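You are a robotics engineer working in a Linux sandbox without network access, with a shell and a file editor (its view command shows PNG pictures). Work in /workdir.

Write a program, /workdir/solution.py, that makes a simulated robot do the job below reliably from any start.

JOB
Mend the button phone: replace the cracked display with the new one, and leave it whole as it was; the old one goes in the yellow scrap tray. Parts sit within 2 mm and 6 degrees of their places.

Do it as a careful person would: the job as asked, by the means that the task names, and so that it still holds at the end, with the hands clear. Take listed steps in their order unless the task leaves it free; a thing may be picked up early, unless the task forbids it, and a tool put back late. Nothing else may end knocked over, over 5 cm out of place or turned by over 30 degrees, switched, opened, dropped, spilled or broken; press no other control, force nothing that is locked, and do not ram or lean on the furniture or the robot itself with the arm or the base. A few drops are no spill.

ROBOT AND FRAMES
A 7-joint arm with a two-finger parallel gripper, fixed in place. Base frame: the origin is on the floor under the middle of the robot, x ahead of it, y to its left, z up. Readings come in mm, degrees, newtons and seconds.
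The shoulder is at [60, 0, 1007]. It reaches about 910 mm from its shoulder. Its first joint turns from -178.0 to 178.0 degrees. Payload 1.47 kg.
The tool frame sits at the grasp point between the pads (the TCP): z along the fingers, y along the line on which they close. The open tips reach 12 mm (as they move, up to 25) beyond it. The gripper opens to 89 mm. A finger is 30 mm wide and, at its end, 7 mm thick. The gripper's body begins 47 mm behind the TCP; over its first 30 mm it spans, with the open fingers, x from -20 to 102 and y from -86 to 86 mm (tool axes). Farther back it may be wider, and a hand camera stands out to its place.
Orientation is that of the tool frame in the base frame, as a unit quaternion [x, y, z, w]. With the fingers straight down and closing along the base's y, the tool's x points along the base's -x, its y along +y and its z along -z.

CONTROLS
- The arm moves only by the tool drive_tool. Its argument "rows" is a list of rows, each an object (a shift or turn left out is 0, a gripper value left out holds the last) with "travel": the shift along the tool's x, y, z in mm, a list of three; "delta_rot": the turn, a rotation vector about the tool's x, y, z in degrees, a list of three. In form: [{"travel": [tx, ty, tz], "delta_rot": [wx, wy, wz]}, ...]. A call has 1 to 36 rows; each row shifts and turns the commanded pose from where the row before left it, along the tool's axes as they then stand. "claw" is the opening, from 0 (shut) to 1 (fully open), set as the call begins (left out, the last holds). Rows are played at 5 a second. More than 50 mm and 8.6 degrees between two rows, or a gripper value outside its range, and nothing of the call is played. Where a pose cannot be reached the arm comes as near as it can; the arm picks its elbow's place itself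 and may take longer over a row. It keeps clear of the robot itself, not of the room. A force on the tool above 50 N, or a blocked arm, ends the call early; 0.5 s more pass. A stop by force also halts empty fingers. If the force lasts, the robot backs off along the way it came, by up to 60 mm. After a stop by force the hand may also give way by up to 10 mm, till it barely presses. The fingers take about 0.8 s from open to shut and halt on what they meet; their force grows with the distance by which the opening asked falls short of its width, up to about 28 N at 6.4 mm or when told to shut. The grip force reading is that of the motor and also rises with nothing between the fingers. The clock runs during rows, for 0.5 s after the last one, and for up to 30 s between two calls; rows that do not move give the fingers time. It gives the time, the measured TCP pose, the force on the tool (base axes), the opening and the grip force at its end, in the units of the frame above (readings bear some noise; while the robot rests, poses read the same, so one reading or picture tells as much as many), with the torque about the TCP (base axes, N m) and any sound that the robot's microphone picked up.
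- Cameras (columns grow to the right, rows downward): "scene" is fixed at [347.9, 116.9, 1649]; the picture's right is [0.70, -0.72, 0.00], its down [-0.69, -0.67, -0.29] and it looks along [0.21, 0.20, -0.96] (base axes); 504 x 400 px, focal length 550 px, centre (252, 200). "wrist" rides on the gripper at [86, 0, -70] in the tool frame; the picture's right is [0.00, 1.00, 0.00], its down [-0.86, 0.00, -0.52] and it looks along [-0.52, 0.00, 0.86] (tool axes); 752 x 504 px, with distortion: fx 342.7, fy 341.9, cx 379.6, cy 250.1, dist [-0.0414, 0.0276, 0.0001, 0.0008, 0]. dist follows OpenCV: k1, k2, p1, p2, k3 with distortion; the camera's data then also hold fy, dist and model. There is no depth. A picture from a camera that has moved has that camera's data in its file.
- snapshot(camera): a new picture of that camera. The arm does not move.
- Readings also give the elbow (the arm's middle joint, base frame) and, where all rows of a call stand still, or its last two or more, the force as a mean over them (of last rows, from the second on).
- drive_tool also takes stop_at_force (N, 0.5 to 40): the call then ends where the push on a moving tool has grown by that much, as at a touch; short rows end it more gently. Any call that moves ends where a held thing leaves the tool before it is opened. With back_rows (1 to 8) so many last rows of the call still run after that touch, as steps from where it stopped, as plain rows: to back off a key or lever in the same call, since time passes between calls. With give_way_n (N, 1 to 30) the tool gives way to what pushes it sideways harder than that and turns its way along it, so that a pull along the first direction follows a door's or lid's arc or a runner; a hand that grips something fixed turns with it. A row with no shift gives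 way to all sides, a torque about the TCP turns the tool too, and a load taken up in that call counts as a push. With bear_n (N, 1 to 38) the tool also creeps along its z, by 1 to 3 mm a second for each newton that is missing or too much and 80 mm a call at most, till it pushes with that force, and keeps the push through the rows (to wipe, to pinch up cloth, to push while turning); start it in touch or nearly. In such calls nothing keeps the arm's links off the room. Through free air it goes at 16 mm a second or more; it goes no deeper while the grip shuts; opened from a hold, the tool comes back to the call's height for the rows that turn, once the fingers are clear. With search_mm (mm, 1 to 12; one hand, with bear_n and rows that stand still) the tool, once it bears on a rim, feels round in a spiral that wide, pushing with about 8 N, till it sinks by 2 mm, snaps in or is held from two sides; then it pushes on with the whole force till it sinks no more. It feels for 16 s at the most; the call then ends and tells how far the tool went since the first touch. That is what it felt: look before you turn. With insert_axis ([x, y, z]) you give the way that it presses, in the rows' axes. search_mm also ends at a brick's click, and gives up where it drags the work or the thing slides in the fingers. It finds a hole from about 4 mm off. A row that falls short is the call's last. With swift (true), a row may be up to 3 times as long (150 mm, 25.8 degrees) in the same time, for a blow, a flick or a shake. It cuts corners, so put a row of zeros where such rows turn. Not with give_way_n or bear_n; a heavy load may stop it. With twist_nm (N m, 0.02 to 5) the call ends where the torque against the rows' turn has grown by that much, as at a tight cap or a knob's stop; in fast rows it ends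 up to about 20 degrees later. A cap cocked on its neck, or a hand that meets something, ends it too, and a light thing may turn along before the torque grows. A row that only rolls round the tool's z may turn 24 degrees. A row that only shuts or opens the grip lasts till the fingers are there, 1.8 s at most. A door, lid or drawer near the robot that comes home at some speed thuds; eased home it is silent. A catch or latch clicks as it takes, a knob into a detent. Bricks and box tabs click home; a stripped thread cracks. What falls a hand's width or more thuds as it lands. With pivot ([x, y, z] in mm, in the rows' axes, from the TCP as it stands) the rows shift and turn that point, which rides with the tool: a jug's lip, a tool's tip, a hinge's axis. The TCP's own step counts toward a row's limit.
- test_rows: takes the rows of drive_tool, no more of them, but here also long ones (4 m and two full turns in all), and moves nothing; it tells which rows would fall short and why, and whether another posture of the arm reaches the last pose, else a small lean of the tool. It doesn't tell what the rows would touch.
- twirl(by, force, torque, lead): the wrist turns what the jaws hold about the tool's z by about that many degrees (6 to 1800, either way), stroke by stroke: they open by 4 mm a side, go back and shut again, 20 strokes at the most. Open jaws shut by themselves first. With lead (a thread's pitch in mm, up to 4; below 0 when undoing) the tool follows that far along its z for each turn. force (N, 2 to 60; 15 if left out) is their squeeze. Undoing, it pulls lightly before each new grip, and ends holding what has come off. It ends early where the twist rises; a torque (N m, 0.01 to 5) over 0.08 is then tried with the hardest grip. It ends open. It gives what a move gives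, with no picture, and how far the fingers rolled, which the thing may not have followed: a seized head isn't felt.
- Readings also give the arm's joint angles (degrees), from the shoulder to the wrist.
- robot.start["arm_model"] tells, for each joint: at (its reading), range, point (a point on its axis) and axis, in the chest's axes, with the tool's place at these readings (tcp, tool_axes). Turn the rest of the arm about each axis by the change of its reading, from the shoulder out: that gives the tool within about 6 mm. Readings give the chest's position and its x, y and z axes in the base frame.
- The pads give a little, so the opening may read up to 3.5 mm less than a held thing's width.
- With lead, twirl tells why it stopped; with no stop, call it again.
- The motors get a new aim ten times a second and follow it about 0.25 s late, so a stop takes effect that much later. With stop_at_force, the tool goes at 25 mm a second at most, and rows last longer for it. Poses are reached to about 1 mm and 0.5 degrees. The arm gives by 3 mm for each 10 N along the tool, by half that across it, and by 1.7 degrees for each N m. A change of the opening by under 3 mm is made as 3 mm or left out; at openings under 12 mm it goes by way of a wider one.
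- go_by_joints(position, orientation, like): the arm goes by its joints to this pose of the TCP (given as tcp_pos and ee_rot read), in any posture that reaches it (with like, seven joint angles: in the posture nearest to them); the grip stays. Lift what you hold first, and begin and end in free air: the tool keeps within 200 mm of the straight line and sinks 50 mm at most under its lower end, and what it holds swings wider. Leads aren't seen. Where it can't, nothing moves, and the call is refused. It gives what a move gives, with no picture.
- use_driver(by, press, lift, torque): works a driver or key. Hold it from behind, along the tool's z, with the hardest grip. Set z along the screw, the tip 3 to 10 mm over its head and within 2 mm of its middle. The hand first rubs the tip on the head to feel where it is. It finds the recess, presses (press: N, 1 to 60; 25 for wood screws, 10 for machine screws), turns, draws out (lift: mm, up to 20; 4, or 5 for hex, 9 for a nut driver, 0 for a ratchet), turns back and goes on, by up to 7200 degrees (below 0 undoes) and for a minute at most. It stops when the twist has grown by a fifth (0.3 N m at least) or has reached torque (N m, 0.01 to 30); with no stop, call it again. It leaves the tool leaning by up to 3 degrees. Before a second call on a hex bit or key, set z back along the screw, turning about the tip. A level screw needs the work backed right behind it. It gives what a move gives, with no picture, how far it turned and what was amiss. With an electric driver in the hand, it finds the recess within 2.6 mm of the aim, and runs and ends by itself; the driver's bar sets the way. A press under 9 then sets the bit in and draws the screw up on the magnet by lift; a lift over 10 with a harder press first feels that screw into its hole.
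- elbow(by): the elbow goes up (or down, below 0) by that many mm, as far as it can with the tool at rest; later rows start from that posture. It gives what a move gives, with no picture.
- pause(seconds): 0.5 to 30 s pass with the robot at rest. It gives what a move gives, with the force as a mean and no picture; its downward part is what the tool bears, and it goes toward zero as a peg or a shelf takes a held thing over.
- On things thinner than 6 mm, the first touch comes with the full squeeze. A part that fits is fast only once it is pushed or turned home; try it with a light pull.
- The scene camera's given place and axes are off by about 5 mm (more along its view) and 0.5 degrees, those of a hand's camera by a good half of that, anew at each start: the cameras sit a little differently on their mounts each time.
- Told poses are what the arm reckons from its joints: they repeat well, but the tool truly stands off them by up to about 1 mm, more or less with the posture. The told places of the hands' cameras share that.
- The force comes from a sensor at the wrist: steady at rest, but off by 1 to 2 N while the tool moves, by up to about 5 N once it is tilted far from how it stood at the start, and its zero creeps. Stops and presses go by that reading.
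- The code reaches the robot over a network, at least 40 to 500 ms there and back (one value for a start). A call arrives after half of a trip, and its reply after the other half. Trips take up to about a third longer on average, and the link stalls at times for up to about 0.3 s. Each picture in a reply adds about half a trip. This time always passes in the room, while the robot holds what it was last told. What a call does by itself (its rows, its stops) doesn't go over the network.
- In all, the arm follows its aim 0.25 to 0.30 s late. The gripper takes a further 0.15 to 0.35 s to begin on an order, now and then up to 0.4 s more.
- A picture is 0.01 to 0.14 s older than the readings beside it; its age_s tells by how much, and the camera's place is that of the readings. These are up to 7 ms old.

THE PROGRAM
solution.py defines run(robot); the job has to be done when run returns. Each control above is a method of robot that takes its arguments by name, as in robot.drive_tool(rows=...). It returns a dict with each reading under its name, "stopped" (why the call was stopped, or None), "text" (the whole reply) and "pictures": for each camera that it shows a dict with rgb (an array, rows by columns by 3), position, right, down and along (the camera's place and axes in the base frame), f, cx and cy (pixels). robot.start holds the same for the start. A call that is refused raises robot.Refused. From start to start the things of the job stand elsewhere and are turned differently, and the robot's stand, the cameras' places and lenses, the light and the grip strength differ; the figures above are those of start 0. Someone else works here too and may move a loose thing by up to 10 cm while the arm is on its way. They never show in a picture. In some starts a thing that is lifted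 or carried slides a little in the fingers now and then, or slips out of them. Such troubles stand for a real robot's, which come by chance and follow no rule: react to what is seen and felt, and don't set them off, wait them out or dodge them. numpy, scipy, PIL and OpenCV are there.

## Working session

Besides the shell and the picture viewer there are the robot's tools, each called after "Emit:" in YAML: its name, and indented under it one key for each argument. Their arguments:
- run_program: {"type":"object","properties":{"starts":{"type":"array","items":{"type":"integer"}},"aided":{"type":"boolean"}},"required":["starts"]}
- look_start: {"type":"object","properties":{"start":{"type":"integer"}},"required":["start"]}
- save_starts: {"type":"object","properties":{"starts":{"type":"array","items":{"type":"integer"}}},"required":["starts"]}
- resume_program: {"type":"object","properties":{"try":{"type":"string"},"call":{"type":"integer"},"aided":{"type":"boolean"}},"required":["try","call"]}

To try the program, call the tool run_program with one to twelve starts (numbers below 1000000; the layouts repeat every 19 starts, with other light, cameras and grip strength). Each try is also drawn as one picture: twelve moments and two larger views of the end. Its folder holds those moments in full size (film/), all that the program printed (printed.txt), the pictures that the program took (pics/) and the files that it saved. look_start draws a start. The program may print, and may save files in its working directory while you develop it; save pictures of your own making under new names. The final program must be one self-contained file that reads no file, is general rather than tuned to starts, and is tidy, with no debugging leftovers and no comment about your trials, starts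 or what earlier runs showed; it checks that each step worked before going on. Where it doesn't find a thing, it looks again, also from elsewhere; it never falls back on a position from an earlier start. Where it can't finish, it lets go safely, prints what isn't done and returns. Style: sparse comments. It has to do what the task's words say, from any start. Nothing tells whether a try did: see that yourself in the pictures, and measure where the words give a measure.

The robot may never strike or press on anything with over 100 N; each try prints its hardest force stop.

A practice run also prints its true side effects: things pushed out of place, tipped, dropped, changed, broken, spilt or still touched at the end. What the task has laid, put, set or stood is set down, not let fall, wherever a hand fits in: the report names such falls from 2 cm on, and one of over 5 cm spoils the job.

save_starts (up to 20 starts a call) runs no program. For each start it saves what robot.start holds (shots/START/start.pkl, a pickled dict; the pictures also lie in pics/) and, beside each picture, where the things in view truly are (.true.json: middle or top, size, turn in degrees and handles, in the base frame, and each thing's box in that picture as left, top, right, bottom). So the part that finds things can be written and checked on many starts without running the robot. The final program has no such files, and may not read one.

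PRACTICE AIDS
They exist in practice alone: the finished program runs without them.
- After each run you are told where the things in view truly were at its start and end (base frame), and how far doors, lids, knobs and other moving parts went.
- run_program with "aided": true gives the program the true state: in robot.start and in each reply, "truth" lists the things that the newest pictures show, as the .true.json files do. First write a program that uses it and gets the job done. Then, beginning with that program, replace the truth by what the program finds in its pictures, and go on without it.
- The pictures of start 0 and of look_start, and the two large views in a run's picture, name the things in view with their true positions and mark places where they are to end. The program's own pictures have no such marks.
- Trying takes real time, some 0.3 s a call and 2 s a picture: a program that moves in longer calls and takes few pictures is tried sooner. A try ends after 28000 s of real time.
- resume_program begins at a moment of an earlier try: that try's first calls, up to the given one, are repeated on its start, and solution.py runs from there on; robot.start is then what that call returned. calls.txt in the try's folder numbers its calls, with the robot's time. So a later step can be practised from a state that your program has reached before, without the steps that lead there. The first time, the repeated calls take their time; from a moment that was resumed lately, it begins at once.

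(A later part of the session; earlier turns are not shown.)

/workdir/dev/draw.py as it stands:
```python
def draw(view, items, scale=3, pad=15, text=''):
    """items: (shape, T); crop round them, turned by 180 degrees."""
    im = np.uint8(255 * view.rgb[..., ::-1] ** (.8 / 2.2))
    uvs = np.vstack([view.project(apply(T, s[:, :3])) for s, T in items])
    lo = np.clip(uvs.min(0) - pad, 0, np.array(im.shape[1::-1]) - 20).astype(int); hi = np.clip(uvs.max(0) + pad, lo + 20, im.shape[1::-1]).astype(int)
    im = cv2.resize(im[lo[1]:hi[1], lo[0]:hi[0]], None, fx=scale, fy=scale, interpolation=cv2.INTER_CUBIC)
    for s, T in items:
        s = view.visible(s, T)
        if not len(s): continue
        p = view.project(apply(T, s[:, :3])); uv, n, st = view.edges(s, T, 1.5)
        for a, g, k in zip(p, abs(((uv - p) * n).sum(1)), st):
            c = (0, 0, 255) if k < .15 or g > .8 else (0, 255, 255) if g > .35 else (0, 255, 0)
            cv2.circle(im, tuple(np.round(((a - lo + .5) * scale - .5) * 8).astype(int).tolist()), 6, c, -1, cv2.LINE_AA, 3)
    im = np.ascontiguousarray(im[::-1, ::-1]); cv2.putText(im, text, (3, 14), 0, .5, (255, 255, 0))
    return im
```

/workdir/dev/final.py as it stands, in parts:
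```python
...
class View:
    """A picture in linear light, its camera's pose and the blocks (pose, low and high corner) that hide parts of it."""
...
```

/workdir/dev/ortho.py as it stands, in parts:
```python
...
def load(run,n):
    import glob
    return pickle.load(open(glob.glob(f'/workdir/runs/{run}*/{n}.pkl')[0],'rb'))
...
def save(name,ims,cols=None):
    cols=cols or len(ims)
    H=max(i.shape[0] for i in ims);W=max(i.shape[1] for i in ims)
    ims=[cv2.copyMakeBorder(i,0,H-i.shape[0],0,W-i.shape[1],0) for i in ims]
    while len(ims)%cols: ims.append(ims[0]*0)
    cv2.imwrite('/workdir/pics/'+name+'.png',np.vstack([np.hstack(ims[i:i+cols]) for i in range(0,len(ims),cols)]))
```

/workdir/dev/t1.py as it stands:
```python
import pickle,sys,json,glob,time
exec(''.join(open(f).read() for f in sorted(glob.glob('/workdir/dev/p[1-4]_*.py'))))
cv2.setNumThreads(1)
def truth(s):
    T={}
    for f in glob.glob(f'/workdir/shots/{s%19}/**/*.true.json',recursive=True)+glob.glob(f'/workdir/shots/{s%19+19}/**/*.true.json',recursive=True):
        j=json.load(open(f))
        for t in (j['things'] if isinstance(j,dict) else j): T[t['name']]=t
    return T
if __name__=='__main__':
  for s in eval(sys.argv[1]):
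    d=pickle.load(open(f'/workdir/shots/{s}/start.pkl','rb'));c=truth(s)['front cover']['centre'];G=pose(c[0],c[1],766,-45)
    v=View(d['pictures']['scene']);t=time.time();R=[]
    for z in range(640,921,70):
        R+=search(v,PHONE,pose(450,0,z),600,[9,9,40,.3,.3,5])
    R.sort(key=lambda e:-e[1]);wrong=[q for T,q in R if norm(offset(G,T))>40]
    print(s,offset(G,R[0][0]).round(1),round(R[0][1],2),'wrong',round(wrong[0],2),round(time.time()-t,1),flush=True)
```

```bash
cd /workdir/runs/010_start0; wc -l log.txt; head -125 log.txt | cut -c1-175
```

```text
1122 log.txt
   v0 find_phone:search PHONE 0.87 [562.05 300.80 769.99 -0.23 0.03 -45.38] hand [-154.00 226.65 -252.81 -0.18 -0.14 44.62] [0.87 0.76 0.32 0.26 0.22]
1 8s find_phone/confirm_phone [462.8 244.7 949.5 0.2 -0.0 -45.3] F [0.1 -0.3 -0.1] w 88.8 0.1 J [-38 118 166]
2 10s find_phone/confirm_phone [462.6 245.1 939.8 0.2 0.2 -45.3] F [0.1 -0.2 0.2] w 88.8 0.1 J [-38 119 165]
3 11s find_phone/confirm_phone [462.6 245.1 939.8 0.2 0.2 -45.3] F [0.1 -0.1 0.2] w 88.8 0.2 J [-38 119 165]
      truth new display [689.0 223.0 753.0 -58.0] 0
      truth display bezel [582.0 327.0 769.0 -45.0] 0
      truth keypad [546.0 292.0 771.0 -45.0] 0
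      truth front cover [564.0 310.0 768.0 -45.0] 0
      truth cracked display [579.0 324.0 768.0 -45.0] 0
      truth scrap tray [451.0 423.0 751.0 -45.0] 0
      truth display rest [663.0 162.0 745.0 -58.0] 0
      truth button phone leaflet [678.0 492.0 873.0 -46.0] 0
      truth torch lens [738.0 -19.0 746.0 -45.0] 0
5 13s find_phone/confirm_phone [462.3 246.0 940.0 0.2 0.1 -45.3] F [0.1 -0.3 0.4] w 69.9 0.1 J [-38 119 165]
7 15s find_phone/confirm_phone [462.3 246.0 940.0 0.2 0.1 -45.3] F [0.2 -0.1 0.3] w 52.1 0.1 J [-38 119 165]
9 16s find_phone/confirm_phone [462.3 246.0 940.0 0.2 0.1 -45.3] F [0.1 -0.1 0.1] w 35.9 0.1 J [-38 119 165]
11 18s find_phone/confirm_phone [462.3 246.0 940.0 0.2 0.1 -45.3] F [0.1 -0.2 0.2] w 23.9 0.1 J [-38 119 165]
13 21s find_phone/confirm_phone [462.3 246.0 940.0 0.2 0.1 -45.3] F [0.1 -0.2 0.1] w 88.8 0.1 J [-38 119 165]
      MOUNT True [0.41 -0.01 8.58 0.08 0.15 -0.10] [-0.21 -83.06 62.96]
14 24s find_phone/confirm_phone [540.8 279.1 880.6 0.2 0.1 -45.3] F [0.1 -0.3 0.0] w 88.8 0.1 J [-34 104 154]
   v6 find_phone/confirm_phone:search PHONE 0.84 [564.34 310.94 765.72 -0.27 0.04 -44.99] hand [-5.70 38.77 -114.62 -0.36 -0.22 0.27] [0.84 0.64 0.37 0.18 0.15]
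16 26s lay_aside [5.8 -39.0 114.5 0.1 0.1 -0.3] F [0.1 -0.4 0.0] w 88.8 0.1 J [-34 104 154]
17 28s lay_aside/travel [6.1 -39.3 190.2 0.2 -0.0 -0.3] F [0.3 -0.4 -0.2] w 88.8 0.1 J [-36 97 157]
18 31s lay_aside/travel [-50.6 -114.9 190.0 -0.1 -0.0 0.2] F [0.4 -0.2 -0.2] w 88.8 0.1 J [-35 118 169]
20 33s take_out/pick/find [-50.6 -115.0 190.0 -0.1 0.0 0.2] F [0.4 -0.2 -0.2] w 70.8 0.0 J [-35 118 169]
21 35s pick/find/travel [0.1 0.0 189.3 -0.3 0.1 0.2] F [0.2 -0.5 -0.1] w 70.8 0.0 J [-36 86 156]
22 38s pick/find/travel [0.8 0.6 46.9 0.1 0.1 -0.3] F [0.0 -0.3 -0.1] w 70.8 0.1 J [-31 96 152]
      truth earpiece [0.4 47.2 6.3 -0.0] 0
   v8 take_out/pick/find COVER 0.90 [-0.03 0.39 -4.65 -0.09 0.01 -0.02] hand [-0.64 -0.10 -51.49 -0.20 -0.01 0.23] 
24 40s lay_aside/take_out/pick [0.6 0.2 47.0 0.3 -0.2 -0.2] F [0.0 -0.3 0.0] w 58.8 0.1 J [-31 96 152]
25 40s lay_aside/take_out/pick [-0.4 0.5 45.0 -0.2 -0.2 0.3] F [-0.1 -0.2 -0.3] w 58.8 0.1 J [-31 96 152]
26 43s lay_aside/take_out/pick [-0.4 -0.2 25.9 0.3 0.2 -0.2] F [0.0 -0.4 -0.1] w 58.8 0.0 J [-30 97 151]
   v9 lay_aside/take_out/pick COVER 0.88 [-0.03 0.54 -4.56 0.12 0.45 -0.05] hand [0.34 0.33 -30.35 -0.02 0.14 0.24] 
28 44s lay_aside/take_out/pick [0.1 1.3 23.7 -0.4 -0.2 0.2] F [0.2 -0.1 0.0] w 58.8 0.0 J [-30 96 152]
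29 45s lay_aside/take_out/pick [0.1 0.9 21.1 0.1 0.3 -0.3] F [0.0 -0.1 0.0] w 58.8 0.0 J [-30 96 151]
   v10 lay_aside/take_out/pick COVER 0.85 [-0.18 0.49 -4.58 0.15 0.40 -0.01] hand [0.01 -0.35 -25.87 0.02 0.09 0.25] 
   v10 lay_aside/take_out/pick JIG 0.60 [-0.09 0.49 -0.85 0.03 0.01 0.01] hand [0.08 -0.34 -22.14 -0.10 -0.29 0.27] 
31 47s lay_aside/take_out/pick [0.0 0.4 22.3 0.0 0.4 -0.3] F [-0.4 0.0 0.2] w 49.1 24.0 J [-30 96 151]
32 49s lay_aside/take_out/pick [-0.0 0.2 26.9 0.1 0.3 -0.3] F [0.1 -0.2 -0.1] w 49.1 23.5 J [-30 96 151] heard: pop
      truth front cover [0.5 -1.4 8.1 -0.0] 0
   v11 take_out/pick/watch COVER 0.75 [-0.21 0.02 1.19 -0.11 -0.07 -0.07] hand [0.08 -0.23 -26.25 -0.28 -0.36 0.21] 
34 51s lay_aside/carry/travel [-0.1 -0.5 39.3 0.2 0.3 -0.3] F [0.1 -0.2 -0.2] w 49.1 23.6 J [-30 96 152]
35 54s lay_aside/carry/travel [-93.5 -129.8 38.5 -0.1 -0.1 -0.2] F [0.1 -0.3 0.1] w 49.1 24.5 J [-36 132 165]
      truth front cover [-92.2 -132.2 19.2 -0.0] 1
   v12 lay_aside/carry/watch COVER 0.61 [-93.07 -130.68 12.19 -0.40 -0.58 0.01] hand [0.07 -0.69 -25.99 -0.30 -0.40 0.22] 
   v12 lay_aside/carry/watch COVER 0.62 [-93.07 -130.69 12.19 -0.40 -0.63 0.01] hand [0.07 -0.70 -25.99 -0.29 -0.45 0.22] 
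37 58s lay_aside/set_down [-93.2 -130.1 4.9 -0.1 -0.3 -0.2] F [0.0 -0.1 -0.1] w 49.1 24.3 J [-32 133 161]
38 60s lay_aside/set_down [-93.4 -130.1 1.2 -0.1 -0.2 -0.2] F [0.2 -0.3 0.2] w 49.1 23.7 J [-32 133 160] TOUCH
39 62s lay_aside/release [-93.4 -130.0 1.2 -0.1 -0.2 -0.2] F [0.3 -0.2 -0.1] w 59.2 0.0 J [-32 133 160]
40 64s lay_aside/release/rise [-94.0 -130.3 45.1 -0.1 -0.2 -0.2] F [0.2 -0.3 -0.3] w 59.2 0.1 J [-36 132 166]
41 66s lay_aside [-93.9 -130.4 45.1 -0.1 -0.2 -0.2] F [0.1 -0.2 -0.3] w 88.8 0.1 J [-36 132 166]
42 68s lay_aside/travel [-94.2 -130.6 190.2 -0.1 -0.2 -0.2] F [0.2 0.1 -0.1] w 88.8 0.0 J [-11 123 175]
43 70s lay_aside/travel [-49.5 -114.6 189.9 -0.1 -0.2 -0.2] F [0.1 0.1 0.0] w 88.8 0.1 J [-13 118 169]
      truth front cover [-92.2 -132.2 -18.8 -0.0] 0
45 72s take_out/pick/find [-49.5 -114.6 189.7 -0.1 -0.2 -0.2] F [0.1 0.2 0.0] w 61.9 0.1 J [-13 118 169]
46 74s pick/find/travel [0.5 -28.7 190.4 -0.1 -0.2 -0.2] F [0.4 -0.3 0.3] w 61.9 0.1 J [-14 95 163]
47 77s pick/find/travel [-0.2 -28.6 46.4 -0.1 -0.2 -0.2] F [0.1 -0.3 0.1] w 61.9 0.1 J [-12 105 161]
   v14 take_out/pick/find KEYPAD 0.87 [0.15 -28.77 -0.07 -0.08 -0.07 0.03] hand [0.38 -0.35 -46.04 0.00 0.10 0.23] 
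49 79s lay_aside/take_out/pick [-0.4 -28.3 46.0 -0.1 -0.2 -0.2] F [0.2 -0.2 0.2] w 50.0 0.1 J [-12 105 161]
50 80s lay_aside/take_out/pick [-0.4 -29.3 43.7 -0.1 -0.2 -0.2] F [0.1 0.1 0.0] w 50.0 0.1 J [-12 105 161]
51 82s lay_aside/take_out/pick [0.3 -28.2 30.2 -0.1 -0.2 -0.2] F [0.3 -0.2 0.1] w 50.0 0.1 J [-12 105 160]
   v15 lay_aside/take_out/pick KEYPAD 0.83 [0.05 -28.87 0.12 -0.14 -0.09 0.03] hand [-0.46 -0.40 -30.54 -0.06 0.09 0.23] 
53 83s lay_aside/take_out/pick [0.3 -28.4 30.1 -0.1 -0.2 -0.2] F [0.3 -0.2 0.3] w 50.0 0.1 J [-12 105 160]
54 84s lay_aside/take_out/pick [-0.6 -29.8 24.1 -0.1 -0.2 -0.2] F [0.3 -0.2 -0.2] w 50.0 0.1 J [-12 105 160]
   v16 lay_aside/take_out/pick KEYPAD 0.77 [0.28 -28.59 0.03 -0.05 -0.17 0.04] hand [0.73 1.26 -24.19 0.06 -0.01 0.24] 
   v16 lay_aside/take_out/pick JIG 0.71 [0.36 0.00 0.18 0.01 0.01 0.01] hand [0.71 29.86 -23.99 0.12 0.17 0.21] 
56 87s lay_aside/take_out/pick [-0.6 -29.4 25.5 -0.1 -0.1 -0.2] F [-0.2 -0.6 2.5] w 39.9 13.6 J [-12 105 160]
57 89s lay_aside/take_out/pick [-0.8 -29.7 29.2 -0.1 -0.2 -0.2] F [0.2 -0.2 -0.3] w 39.9 13.5 J [-12 105 160]
      truth keypad [0.1 -26.8 10.0 -0.0] 0
   v17 take_out/pick/watch KEYPAD 0.75 [-0.87 -28.31 3.48 0.18 -0.13 -0.14] hand [0.03 1.23 -25.53 0.20 0.01 0.03] 
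59 90s lay_aside/carry/travel [-1.2 -29.9 38.7 -0.0 -0.1 -0.2] F [0.1 0.0 -0.3] w 39.9 13.0 J [-12 105 160]
60 92s lay_aside/carry/travel [-0.7 -132.4 38.3 0.1 -0.1 -0.2] F [0.3 -0.1 0.2] w 34.4 0.1 J [-15 129 159] stopped in row 9: the held thing left the tool; the commanded pose i
!! SETBACK ('the keypad slipped out',)
61 94s recover [-0.5 -132.3 38.6 -0.0 -0.1 -0.2] F [0.2 -0.1 0.1] w 44.3 0.0 J [-15 129 159]
62 95s recover/rise [-0.2 -132.5 45.6 0.1 -0.1 -0.2] F [0.3 0.1 -0.2] w 44.3 0.2 J [-15 129 159]
63 97s lay_aside [-0.2 -132.5 45.5 -0.0 -0.1 -0.2] F [0.4 0.0 -0.2] w 88.8 0.0 J [-15 129 159]
64 100s lay_aside/travel [-0.5 -132.9 189.9 0.1 -0.1 -0.2] F [0.0 -0.1 -0.4] w 88.8 0.1 J [-15 120 163]
65 102s lay_aside/travel [-50.1 -114.7 189.4 -0.0 -0.1 -0.2] F [0.1 -0.1 -0.3] w 88.8 0.0 J [-12 118 169]
      truth keypad [-9.8 -132.9 -20.0 5.0] 0
67 104s take_out/pick/find [-49.9 -114.8 189.6 -0.0 -0.1 -0.2] F [0.2 -0.1 -0.2] w 61.9 0.2 J [-12 118 169]
68 105s pick/find/travel [-0.2 -131.3 189.5 0.1 -0.1 -0.2] F [0.2 -0.3 -0.2] w 61.9 0.1 J [-14 119 163]
69 108s pick/find/travel [-1.1 -131.4 46.1 -0.0 -0.1 -0.2] F [0.1 -0.1 -0.2] w 61.9 0.1 J [-13 129 160]
   v19 take_out/pick/find KEYPAD 0.20 [-0.17 -133.17 15.73 0.56 -0.94 -1.61] hand [1.03 -1.73 -30.15 0.58 -0.81 -1.44] 
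   v19 pick/find/spot:search KEYPAD 0.96 [-10.15 -134.86 -26.39 -0.20 -0.19 4.46] hand [-9.04 -3.45 -72.24 -0.18 -0.06 4.63] [0.96 0.56 0.51 0.50 0.25]
   v19 pick/find/spot:search KEYPAD 0.96 [-10.15 -134.88 -26.37 -0.21 -0.20 4.46] hand [-9.04 -3.47 -72.22 -0.19 -0.07 4.63] [0.96 0.60 0.50 0.48 0.47]
   v19 pick/find/spot:search KEYPAD 0.62 [-0.52 -46.95 5.65 -0.56 0.02 -0.46] hand [0.39 84.49 -40.20 -0.54 0.14 -0.28] [0.62 0.61 0.52 0.48 0.40]
71 112s take_out/pick/find [-1.2 -131.3 45.9 -0.0 -0.1 -0.2] F [0.0 -0.1 -0.2] w 61.9 0.0 J [-13 129 160]
72 114s pick/find/travel [-10.3 -134.9 46.2 -0.0 -0.1 4.2] F [-0.1 0.1 -0.3] w 61.9 0.1 J [-12 130 157]
   v20 take_out/pick/find KEYPAD 0.97 [-10.10 -134.72 -26.26 -0.17 -0.22 4.43] hand [-0.19 0.05 -72.35 -0.17 -0.07 0.20] 
74 116s lay_aside/take_out/pick [-10.0 -134.7 46.2 -0.0 -0.1 4.2] F [0.0 0.1 -0.3] w 50.0 0.2 J [-12 130 157]
75 117s lay_aside/take_out/pick [-9.8 -134.8 44.9 -0.0 -0.1 4.2] F [-0.2 0.0 -0.2] w 50.0 0.1 J [-12 130 157]
76 120s lay_aside/take_out/pick [-10.7 -134.7 3.9 -0.0 -0.1 4.2] F [0.1 0.0 -0.1] w 50.0 0.0 J [-11 131 155]
   v21 lay_aside/take_out/pick KEYPAD 0.84 [-10.22 -134.94 -26.09 -0.07 -0.09 4.64] hand [0.64 -0.14 -30.03 -0.03 0.03 0.41] 
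78 121s lay_aside/take_out/pick [-9.8 -134.7 3.2 -0.0 -0.1 4.7] F [0.0 -0.1 0.0] w 50.0 0.2 J [-11 131 154]
79 123s lay_aside/take_out/pick [-9.5 -134.6 -1.3 -0.0 -0.1 4.7] F [0.2 -0.2 0.0] w 50.0 0.0 J [-10 131 154]
   v22 lay_aside/take_out/pick KEYPAD 0.82 [-10.40 -134.73 -26.07 -0.14 -0.22 4.59] hand [-0.58 -0.18 -24.85 -0.13 -0.07 -0.13] 
81 125s lay_aside/take_out/pick [-10.1 -134.6 -0.8 0.1 0.1 5.1] F [-0.4 -0.7 2.2] w 39.9 13.9 J [-10 131 154]
82 127s lay_aside/take_out/pick [-10.5 -134.9 3.1 0.1 0.1 5.1] F [0.1 -0.4 -0.3] w 39.9 13.3 J [-10 131 154]
      truth keypad [-9.8 -132.9 -16.0 5.0] 0
   v23 take_out/pick/watch KEYPAD 0.76 [-10.31 -134.26 -22.66 0.07 -0.34 4.95] hand [0.04 0.49 -25.65 0.06 -0.36 -0.03] 
84 128s lay_aside/carry/travel [-10.5 -134.7 39.5 -0.0 0.0 4.8] F [0.1 0.0 -0.2] w 39.9 13.3 J [-12 130 156]
85 131s lay_aside/carry/travel [56.3 -162.2 38.0 -0.0 0.0 0.1] F [-0.1 -0.5 0.2] w 39.9 13.2 J [-15 131 150]
      truth keypad [57.3 -160.5 19.1 -0.0] 0
   v24 lay_aside/carry/watch KEYPAD 0.72 [56.21 -161.82 12.54 0.13 -0.17 0.20] hand [0.03 0.56 -25.71 0.12 -0.24 0.03] 
87 134s lay_aside/set_down [55.7 -162.2 3.5 0.0 0.1 0.2] F [-0.1 -0.4 -0.1] w 39.9 13.6 J [-14 131 148]
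88 136s lay_aside/set_down [55.8 -162.3 -0.5 0.0 0.1 0.2] F [0.4 -0.2 0.3] w 39.9 13.0 J [-14 131 148] TOUCH
89 138s lay_aside/release [55.9 -162.3 -0.5 0.0 0.1 0.2] F [0.3 -0.2 0.1] w 50.4 0.1 J [-14 131 148]
90 140s lay_aside/release/rise [55.9 -161.8 44.9 0.0 0.1 0.2] F [0.2 -0.4 -0.2] w 50.4 0.0 J [-15 131 151]
91 141s lay_aside [55.9 -162.0 44.8 0.0 0.1 0.2] F [0.3 -0.6 -0.3] w 88.8 0.2 J [-15 131 151]
92 144s lay_aside/travel [56.5 -162.1 190.5 0.0 0.1 0.2] F [-0.1 -0.4 -0.2] w 88.8 0.0 J [-15 121 155]
93 147s lay_aside/travel [-49.9 -114.6 190.1 0.0 0.1 0.2] F [0.2 -0.5 -0.2] w 88.8 0.1 J [-7 118 169]
      truth keypad [57.3 -160.5 -19.9 -0.0] 0
95 148s take_out/pick/find [-49.9 -114.8 189.9 0.0 0.0 0.2] F [0.4 -0.4 -0.1] w 58.8 0.0 J [-7 118 169]
96 151s pick/find/travel [-0.5 19.7 189.5 0.0 0.0 0.2] F [0.1 -0.6 0.1] w 58.8 0.1 J [-8 80 164]
97 154s pick/find/travel [0.0 20.8 45.8 0.0 0.0 0.2] F [0.2 -0.2 -0.1] w 58.8 0.1 J [-7 91 163]
   v26 take_out/pick/find BEZEL 0.95 [-0.23 20.58 -0.15 -0.53 -0.62 -0.05] hand [-0.59 -0.17 -46.19 -0.55 -0.66 -0.23] 
99 156s lay_aside/take_out/pick [0.4 20.7 46.0 0.0 0.0 0.2] F [0.4 -0.3 -0.2] w 46.8 0.1 J [-7 91 163]
100 156s lay_aside/take_out/pick [-0.9 20.7 44.8 0.0 0.0 0.2] F [0.2 -0.1 -0.1] w 46.8 0.0 J [-7 91 164]
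101 158s lay_aside/take_out/pick [0.5 20.4 29.6 0.0 0.0 0.2] F [0.1 -0.3 0.0] w 46.8 0.0 J [-7 91 163]
   v27 lay_aside/take_out/pick BEZEL 0.91 [-0.20 20.73 -0.11 0.18 -0.03 -0.01] hand [-0.76 0.25 -29.62 0.17 -0.08 -0.20] 
103 159s lay_aside/take_out/pick [-0.7 20.3 27.7 0.0 0.0 0.2] F [-0.1 -0.4 0.1] w 46.8 0.1 J [-7 91 163]
104 160s lay_aside/take_out/pick [-0.0 21.4 25.4 0.0 0.0 0.2] F [0.3 -0.3 -0.2] w 46.8 0.0 J [-7 91 163]
   v28 lay_aside/take_out/pick BEZEL 0.94 [-0.41 20.72 -0.21 0.02 0.00 -0.01] hand [-0.04 -0.83 -25.62 0.01 -0.05 -0.21] 
   v28 lay_aside/take_out/pick BOARD 0.91 [-0.39 0.45 -0.19 -0.09 -0.04 -0.00] hand [-0.10 -21.10 -25.60 -0.10 -0.09 -0.21] 
106 162s lay_aside/take_out/pick [0.1 21.1 25.7 0.1 0.1 0.2] F [0.3 -0.4 -0.1] w 36.8 13.6 J [-7 91 163]
```

View /workdir/runs/010_start0/film.png

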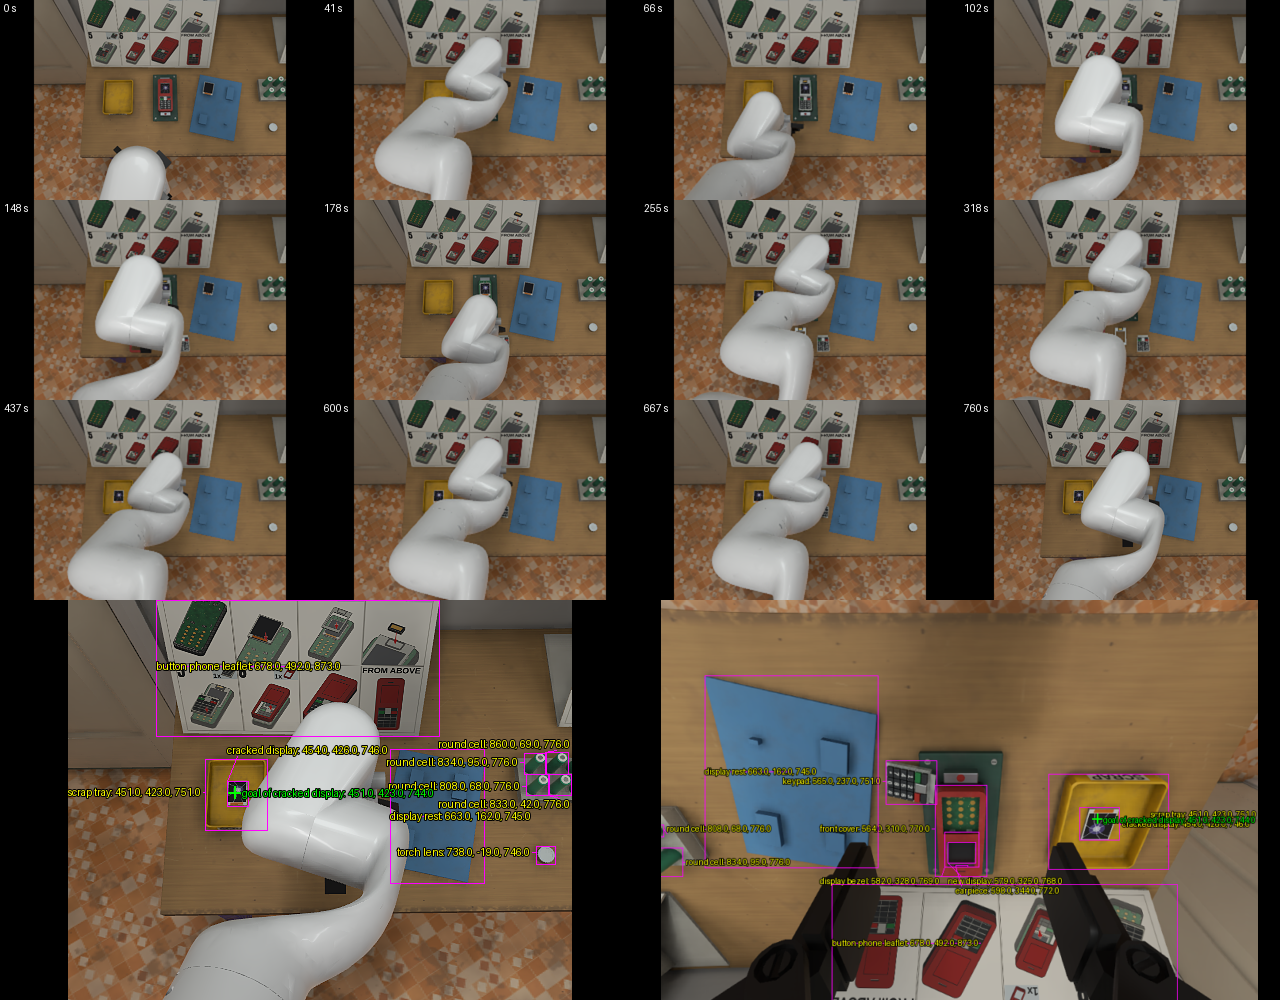

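```bash
cd /workdir/runs/010_start0; grep -n -E "!!|heard|left the|out of reach|release " log.txt | cut -c1-150; grep -n -m1 MISFIT log.txt; awk '/MISFIT/{c++} c>=1&&c<=30' log.txt | grep -E "MISFIT|TOUCH|DISPLAY" | sed -E 's/.*DISPLAY ([0-9.]+) .*hand/\1/' | cut -c1-100 | paste -sd' ' | sed -E 's/ +/ /g; s/(MISFIT \[[^]]*\])/\1\n/g'
```

```text
39:32 49s lay_aside/take_out/pick [-0.0 0.2 26.9 0.1 0.3 -0.3] F [0.1 -0.2 -0.1] w 49.1 23.5 J [-30 96 151] heard: pop
49:39 62s lay_aside/release [-93.4 -130.0 1.2 -0.1 -0.2 -0.2] F [0.3 -0.2 -0.1] w 59.2 0.0 J [-32 133 160]
72:60 92s lay_aside/carry/travel [-0.7 -132.4 38.3 0.1 -0.1 -0.2] F [0.3 -0.1 0.2] w 34.4 0.1 J [-15 129 159] stopped in row 9: the held thing left th
73:!! SETBACK ('the keypad slipped out',)
107:89 138s lay_aside/release [55.9 -162.3 -0.5 0.0 0.1 0.2] F [0.3 -0.2 0.1] w 50.4 0.1 J [-14 131 148]
137:114 176s lay_aside/release [-17.2 -138.2 -0.3 0.1 0.1 0.2] F [0.3 -0.1 0.2] w 47.2 0.0 J [-9 132 160]
167:140 215s scrap/release [-160.2 3.8 3.9 0.2 -0.1 0.2] F [0.4 -0.4 0.0] w 44.3 0.0 J [-18 101 172]
350:!! SETBACK ('the new display does not go into its place',)
392:252 339s put_in/release [0.1 20.7 25.8 0.0 0.1 0.0] F [0.5 -0.6 -0.4] w 44.3 0.0 J [-21 91 156]
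492:299 393s put_in/release [0.1 20.8 25.8 0.0 0.0 0.0] F [0.5 -1.0 -0.5] w 47.2 0.1 J [-21 91 157]
579:346 447s put_in/release [-0.3 -28.5 25.2 0.1 -0.1 0.5] F [0.6 -0.2 -0.6] w 50.4 0.1 J [-21 105 155]
865:!! SETBACK ('the front cover does not go into its place',)
1066:!! SETBACK ('the front cover does not go into its place',)
1115:582 750s put_in/release [0.0 0.2 23.4 0.2 0.2 0.0] F [0.6 0.0 -1.4] w 59.2 0.0 J [-20 97 156]
199:      MISFIT [0.24 -0.34 13.04 0.34 -3.48 -0.27]
 MISFIT [0.24 -0.34 13.04 0.34 -3.48 -0.27]
 0.93 [0.15 0.79 -24.00 0.30 -3.40 -0.40] MISFIT [0.37 -0.41 4.45 0.34 0.16 0.19]
 0.93 [0.16 0.80 -24.02 0.31 -3.47 -0.43] MISFIT [-0.05 0.24 3.00 0.32 0.01 0.17]
 168 255s put_in [1.2 19.9 27.0 0.0 3.5 0.6] F [0.5 -0.6 0.7] w 34.0 12.8 J [-19 90 153] TOUCH 0.93 [0.15 0.81 -24.02 0.31 -3.49 -0.40] MISFIT [-0.13 0.19 3.00 0.33 0.04 0.19]
 0.91 [0.16 0.81 -24.02 0.34 -3.50 -0.38] MISFIT [-0.12 0.20 5.99 0.37 0.05 0.20]
 0.93 [0.15 0.82 -24.04 0.31 -3.45 -0.36] MISFIT [-0.06 0.30 3.00 0.33 0.08 0.21]
 0.93 [0.16 0.81 -24.03 0.30 -3.45 -0.34] MISFIT [0.00 0.23 3.03 0.32 0.09 0.22]
 176 263s put_in [1.3 19.3 27.0 0.0 3.5 0.6] F [0.4 -0.3 0.3] w 34.0 13.3 J [-19 90 153] TOUCH 0.92 [0.15 0.82 -24.04 0.30 -3.43 -0.34] MISFIT [-0.03 -0.39 3.01 0.34 0.10 0.25]
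 0.90 [0.15 0.81 -24.01 0.34 -3.52 -0.34] MISFIT [0.02 -0.36 5.95 0.39 0.04 0.22]
 0.92 [0.16 0.84 -24.06 0.32 -3.44 -0.33] MISFIT [0.06 -0.30 2.98 0.34 0.08 0.23]
 0.93 [0.16 0.80 -24.03 0.28 -3.43 -0.32] MISFIT [0.08 0.69 4.08 0.31 0.12 0.25]
 0.92 [0.15 0.85 -24.07 0.32 -3.43 -0.30] MISFIT [0.21 -0.20 2.91 0.34 0.03 0.23]
 186 273s put_in [1.5 19.3 26.9 -0.0 3.6 0.6] F [0.6 -0.5 0.5] w 34.0 13.5 J [-19 90 153] TOUCH 0.91 [0.16 0.80 -24.02 0.29 -3.43 -0.31] MISFIT [0.21 -0.34 2.99 0.30 0.12 0.26]
 0.90 [0.16 0.82 -24.02 0.34 -3.47 -0.29] MISFIT [0.20 -0.30 5.94 0.38 0.09 0.29]
 0.92 [0.15 0.79 -24.01 0.28 -3.45 -0.28] MISFIT [-0.55 -0.22 2.99 0.29 0.03 0.29]
 0.93 [0.15 0.81 -24.03 0.30 -3.42 -0.27] MISFIT [0.48 -0.16 3.98 0.31 0.13 0.29]
 0.93 [0.16 0.82 -24.04 0.31 -3.46 -0.26] MISFIT [0.06 -0.08 2.95 0.35 -0.08 0.30]
 196 282s put_in [1.0 19.4 27.0 0.1 3.5 0.6] F [0.8 -1.1 0.7] w 34.0 13.2 J [-19 90 153] TOUCH 0.93 [0.15 0.83 -24.04 0.32 -3.43 -0.25] MISFIT [-0.36 -0.21 2.94 0.33 0.10 0.34]
 0.90 [0.16 0.80 -24.00 0.35 -3.50 -0.24] MISFIT [-0.27 0.78 6.06 0.40 0.04 0.32]
 0.92 [0.15 0.81 -24.02 0.29 -3.46 -0.25] MISFIT [-0.32 -0.21 3.01 0.33 0.06 -0.17]
 0.92 [0.15 0.79 -24.01 0.29 -3.45 -0.24] MISFIT [0.83 -0.37 3.00 0.30 0.08 -0.17]
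 0.93 [0.15 0.78 -24.01 0.24 -3.47 -0.21] MISFIT [-0.42 -0.32 5.07 0.27 0.09 -0.14]
 0.93 [0.16 0.80 -24.01 0.29 -3.46 -0.23] MISFIT [-0.23 0.87 2.99 0.31 -0.01 -0.20]
 0.92 [0.16 0.77 -23.99 0.27 -3.48 -0.22] MISFIT [-0.35 -0.24 3.06 0.30 0.07 -0.14]
 0.92 [0.16 0.81 -24.02 0.31 -3.45 -0.22] MISFIT [0.61 -0.54 4.38 0.34 0.10 -0.16]
 0.93 [0.16 0.82 -24.03 0.30 -3.49 -0.22] MISFIT [-0.13 0.57 2.97 0.31 -0.02 -0.17]
 0.93 [0.16 0.82 -24.03 0.31 -3.44 -0.20] MISFIT [-0.19 -0.38 3.94 0.34 0.12 -0.12]
 0.92 [0.16 0.82 -24.03 0.30 -3.45 -0.20] MISFIT [-0.08 -0.33 2.99 0.33 0.00 -0.17]
 218 303s put_in [1.3 19.3 27.0 0.0 3.5 0.0] F [0.4 -0.4 0.2] w 34.0 13.3 J [-20 90 154] TOUCH 0.93 [0.16 0.82 -24.03 0.30 -3.45 -0.20] MISFIT [-0.08 -0.35 3.01 0.33 0.07 -0.13]
 0.89 [0.16 0.82 -24.03 0.34 -3.52 -0.20] MISFIT [-0.04 -0.33 5.93 0.37 0.03 -0.14]
 0.93 [0.15 0.83 -24.04 0.31 -3.48 -0.17] 
```

```bash
cd /workdir/dev && cat > rv.py <<'EOF'
"""rv.py run scale cols n1 n2:SHAPE n3:all ...  draws logged fits"""
from t1 import *
import os
exec(open('/workdir/dev/draw.py').read())
from ortho import save
class Run:
    def __init__(s,name):
        s.dir=glob.glob(f'/workdir/runs/{name}')[0] if glob.glob(f'/workdir/runs/{name}') else sorted(glob.glob(f'/workdir/runs/{name}*'))[0];d=pickle.load(open(s.dir+'/fits.pkl','rb'));s.fits,s.pics=d['fits'],d['pics']
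    def pic(s,n): return dict(s.pics[n-1],rgb=cv2.imread(f'{s.dir}/v{n:03d}.png')[...,::-1])
    def view(s,f): return View(s.pic(f['n']),f['camera'],f['blocks'])
    def at(s,n,shape=None): return [f for f in s.fits if f['n']==n and shape in(None,f['shape'])]
if __name__=='__main__':
    r=Run(sys.argv[1]);ims=[];sc=float(sys.argv[2])
    for a in sys.argv[4:]:
        if '/' in a: nm,a=a.split('/');r=Run(nm)
        n,_,sh=a.partition(':');n=int(n)
        if sh=='all' or ',' in sh:
            im=r.pic(n)['rgb'][::-1,::-1,::-1]
            if ',' in sh: b=eval(sh);im=cv2.resize(im[b[1]:b[3],b[0]:b[2]].copy(),None,fx=sc,fy=sc,interpolation=cv2.INTER_CUBIC)
            else: im=cv2.resize(im.copy(),None,fx=.6,fy=.6,interpolation=cv2.INTER_AREA)
            im=np.uint8(255*(im/255)**.8);cv2.putText(im,str(n),(3,14),0,.5,(255,255,0));ims.append(im);continue
        F=r.at(n,sh or None);f=max([g for g in F if g['shape']==F[0]['shape']],key=lambda f:f['q'])
        ims.append(draw(r.view(f),[(globals()[f['shape']],f['T'])],sc*(.5 if f['shape'] in('COVER','JIG','BOARD') else 1),22,f"{n} {f['q']:.2f}"))
    save('a',ims,int(sys.argv[3]))
EOF
cd ../runs/010_start0; sed -n '150,160p;182,198p;352,356p;366,392p' log.txt | cut -c1-150 | sed -E 's/ J \[.*\]//'
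```

```text
126 194s scrap/take_out/pick [0.4 20.5 45.4 0.1 0.1 0.2] F [0.3 -0.5 -0.3] w 44.1 0.1
127 196s scrap/take_out/pick [-0.6 20.8 30.5 0.1 0.1 0.2] F [0.1 -0.2 -0.1] w 44.1 0.0
   v34 scrap/take_out/pick DISPLAY 0.98 [-0.13 20.44 -0.24 0.32 0.05 0.02] hand [1.02 -0.07 -30.15 0.24 -0.05 -0.21] 
129 198s scrap/take_out/pick [0.3 20.3 27.9 0.1 0.1 0.2] F [0.3 -0.2 -0.3] w 44.1 0.0
130 199s scrap/take_out/pick [0.2 20.3 25.4 0.1 0.1 0.2] F [0.2 -0.6 -0.1] w 44.1 0.1
   v35 scrap/take_out/pick DISPLAY 0.98 [0.04 20.60 -0.37 0.16 -0.13 -0.03] hand [-0.42 -0.09 -25.93 0.05 -0.21 -0.24] 
   v35 scrap/take_out/pick BOARD 0.89 [0.03 -0.12 -0.10 0.02 -0.00 -0.01] hand [-0.51 -20.81 -25.62 -0.09 -0.08 -0.21] 
132 202s scrap/take_out/pick [0.4 20.7 25.8 0.2 -0.1 0.2] F [-0.7 -0.7 2.1] w 34.0 12.9
133 203s scrap/take_out/pick [0.5 20.3 30.1 0.1 0.1 0.2] F [0.1 -0.4 -0.6] w 34.0 13.5
      truth cracked display [1.2 18.8 7.3 -0.0] 0
   v36 take_out/pick/watch DISPLAY 0.95 [0.51 20.79 4.19 0.16 -0.18 0.06] hand [0.03 0.41 -26.16 0.07 -0.24 -0.14] 
150 234s put_in/pick [149.6 26.9 46.3 -0.0 0.0 -13.0] F [0.3 -0.6 -0.5] w 44.1 0.1
151 235s put_in/pick [150.8 26.8 45.1 -0.0 0.0 -13.0] F [0.5 -0.7 -0.3] w 44.1 0.0
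152 238s put_in/pick [150.9 26.2 14.2 -0.0 0.0 -13.0] F [0.4 -0.7 0.0] w 44.1 0.1
   v40 put_in/pick DISPLAY 0.95 [150.13 26.65 -15.04 -0.04 0.09 -12.89] hand [-0.55 0.43 -29.40 0.01 0.05 0.09] 
154 239s put_in/pick [149.3 27.4 13.6 -0.1 0.0 -13.0] F [0.3 -0.6 0.0] w 44.1 0.1
155 240s put_in/pick [150.9 26.4 9.3 -0.1 0.0 -13.0] F [0.3 -0.7 0.0] w 44.1 0.0
   v41 put_in/pick DISPLAY 0.97 [150.08 26.68 -15.12 0.17 0.05 -12.90] hand [-0.66 0.28 -24.37 0.23 0.02 0.07] 
157 242s put_in/pick [150.7 26.4 9.5 0.0 0.0 -13.0] F [0.2 -0.7 0.0] w 34.4 13.3
158 244s put_in/pick [150.5 26.2 14.9 -0.1 0.1 -13.0] F [0.3 -0.8 -0.6] w 34.4 13.3
      truth new display [151.1 25.8 -5.8 -14.0] 3
   v42 put_in/pick/watch DISPLAY 0.89 [150.95 27.54 -9.05 -0.01 -2.82 -13.29] hand [0.15 0.85 -24.06 0.33 -2.83 -0.30] 
160 246s put_in/carry/travel [149.9 26.7 36.9 -0.0 0.0 -13.0] F [0.4 -0.8 -0.6] w 34.0 13.5
161 249s put_in/carry/travel [0.1 19.3 37.4 0.1 -0.0 0.1] F [0.5 -0.9 -0.3] w 34.0 13.4
      truth new display [1.2 18.8 16.3 -0.0] 3
   v43 put_in/carry/watch DISPLAY 0.84 [0.33 20.22 13.25 0.36 -3.38 -0.25] hand [0.16 0.79 -24.01 0.32 -3.41 -0.42] 
   v44 align/misfit/watch DISPLAY 0.86 [0.33 20.20 13.15 0.34 -3.49 -0.26] hand [0.15 0.78 -24.00 0.31 -3.51 -0.43] 
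   v44 put_in/align/misfit BOARD 0.91 [0.10 0.04 0.11 0.00 -0.01 0.01] hand [-0.14 -19.38 -37.03 -0.02 -0.03 -0.16] 
228 314s recover [1.8 19.8 27.1 0.0 3.5 0.1] F [0.5 -0.6 -0.6] w 44.1 0.2
229 315s recover/rise [2.4 20.1 45.1 0.0 3.5 0.1] F [0.4 -0.7 -0.1] w 44.1 0.0
230 317s put_in/pick/find [2.4 20.0 45.0 0.0 3.5 0.1] F [0.4 -0.5 -0.1] w 56.1 0.0
231 318s pick/find/travel [0.2 20.9 46.0 0.1 0.1 0.1] F [0.3 -0.3 -0.6] w 56.1 0.1
      truth new display [1.1 18.8 3.0 -0.0] 0
240 327s put_in/pick [-0.1 20.7 25.7 0.1 0.1 0.0] F [0.3 -0.6 1.9] w 34.0 13.7
241 329s put_in/pick [-0.3 20.4 29.5 0.0 0.1 0.0] F [0.4 -0.7 -0.6] w 34.0 13.7
      truth new display [1.1 18.8 7.0 -0.0] 0
   v79 put_in/pick/watch DISPLAY 0.94 [0.10 20.55 3.56 0.03 0.07 0.13] hand [0.02 0.06 -26.18 0.03 -0.04 0.08] 
243 331s put_in/carry/travel [-0.2 20.2 39.8 0.0 0.1 0.0] F [0.4 -0.6 -0.5] w 34.0 13.2
      truth new display [1.1 18.8 17.0 -0.0] 0
   v80 put_in/carry/watch DISPLAY 0.84 [-0.41 20.30 13.28 0.03 0.07 0.12] hand [0.03 0.04 -26.15 0.03 -0.06 0.08] 
      truth new display [1.1 18.8 16.0 -0.0] 0
   v81 align/misfit/watch DISPLAY 0.85 [-0.41 20.30 13.28 0.03 0.06 0.11] hand [0.02 0.04 -26.15 0.03 -0.06 0.07] 
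   v81 put_in/align/misfit BOARD 0.91 [-0.25 0.02 -0.03 -0.02 0.01 0.02] hand [0.19 -20.25 -39.46 -0.02 -0.11 -0.03] 
      MISFIT [-0.15 -0.22 13.32 0.05 0.04 0.10]
246 333s put_in/align [0.2 20.9 30.3 0.0 0.1 0.0] F [0.5 -0.5 -0.5] w 34.0 12.8
      truth new display [1.3 18.8 7.1 -0.0] 0
   v82 align/misfit/watch DISPLAY 0.95 [0.09 20.66 4.30 0.05 0.13 0.08] hand [0.02 0.06 -26.17 0.03 0.03 0.07] 
   v82 put_in/align/misfit BOARD 0.94 [0.02 0.12 -0.06 -0.01 -0.00 0.01] hand [-0.05 -20.49 -30.53 -0.03 -0.10 -0.01] 
      MISFIT [0.07 0.04 4.36 0.06 0.13 0.08]
248 335s put_in/align [-0.1 20.1 28.2 0.0 0.1 0.0] F [0.5 -0.6 -0.5] w 34.0 12.6
      truth new display [1.3 18.7 5.1 -0.0] 0
   v83 align/misfit/watch DISPLAY 0.95 [0.28 20.31 1.98 0.03 0.15 0.08] hand [0.03 0.03 -26.16 0.00 0.05 0.07] 
   v83 put_in/align/misfit BOARD 0.94 [0.27 -0.19 -0.09 0.03 -0.01 -0.01] hand [0.01 -20.47 -28.22 -0.00 -0.11 -0.03] 
      MISFIT [0.01 0.00 2.06 0.00 0.16 0.10]
250 338s put_in [0.0 20.8 26.0 0.0 0.1 0.0] F [0.4 -0.7 0.1] w 34.0 13.4 TOUCH
      truth new display [1.0 18.9 3.2 -0.0] 0
   v84 put_in/misfit/watch DISPLAY 0.95 [-0.07 20.62 -0.27 0.03 0.08 0.08] hand [0.02 0.08 -26.19 0.03 -0.03 0.05] 
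   v84 put_in/misfit BOARD 0.92 [-0.11 -0.01 0.08 -0.00 0.01 0.01] hand [-0.03 -20.56 -25.84 -0.01 -0.10 -0.02] 
      MISFIT [0.04 0.14 -0.35 0.03 0.07 0.07]
252 339s put_in/release [0.1 20.7 25.8 0.0 0.1 0.0] F [0.5 -0.6 -0.4] w 44.3 0.0
```

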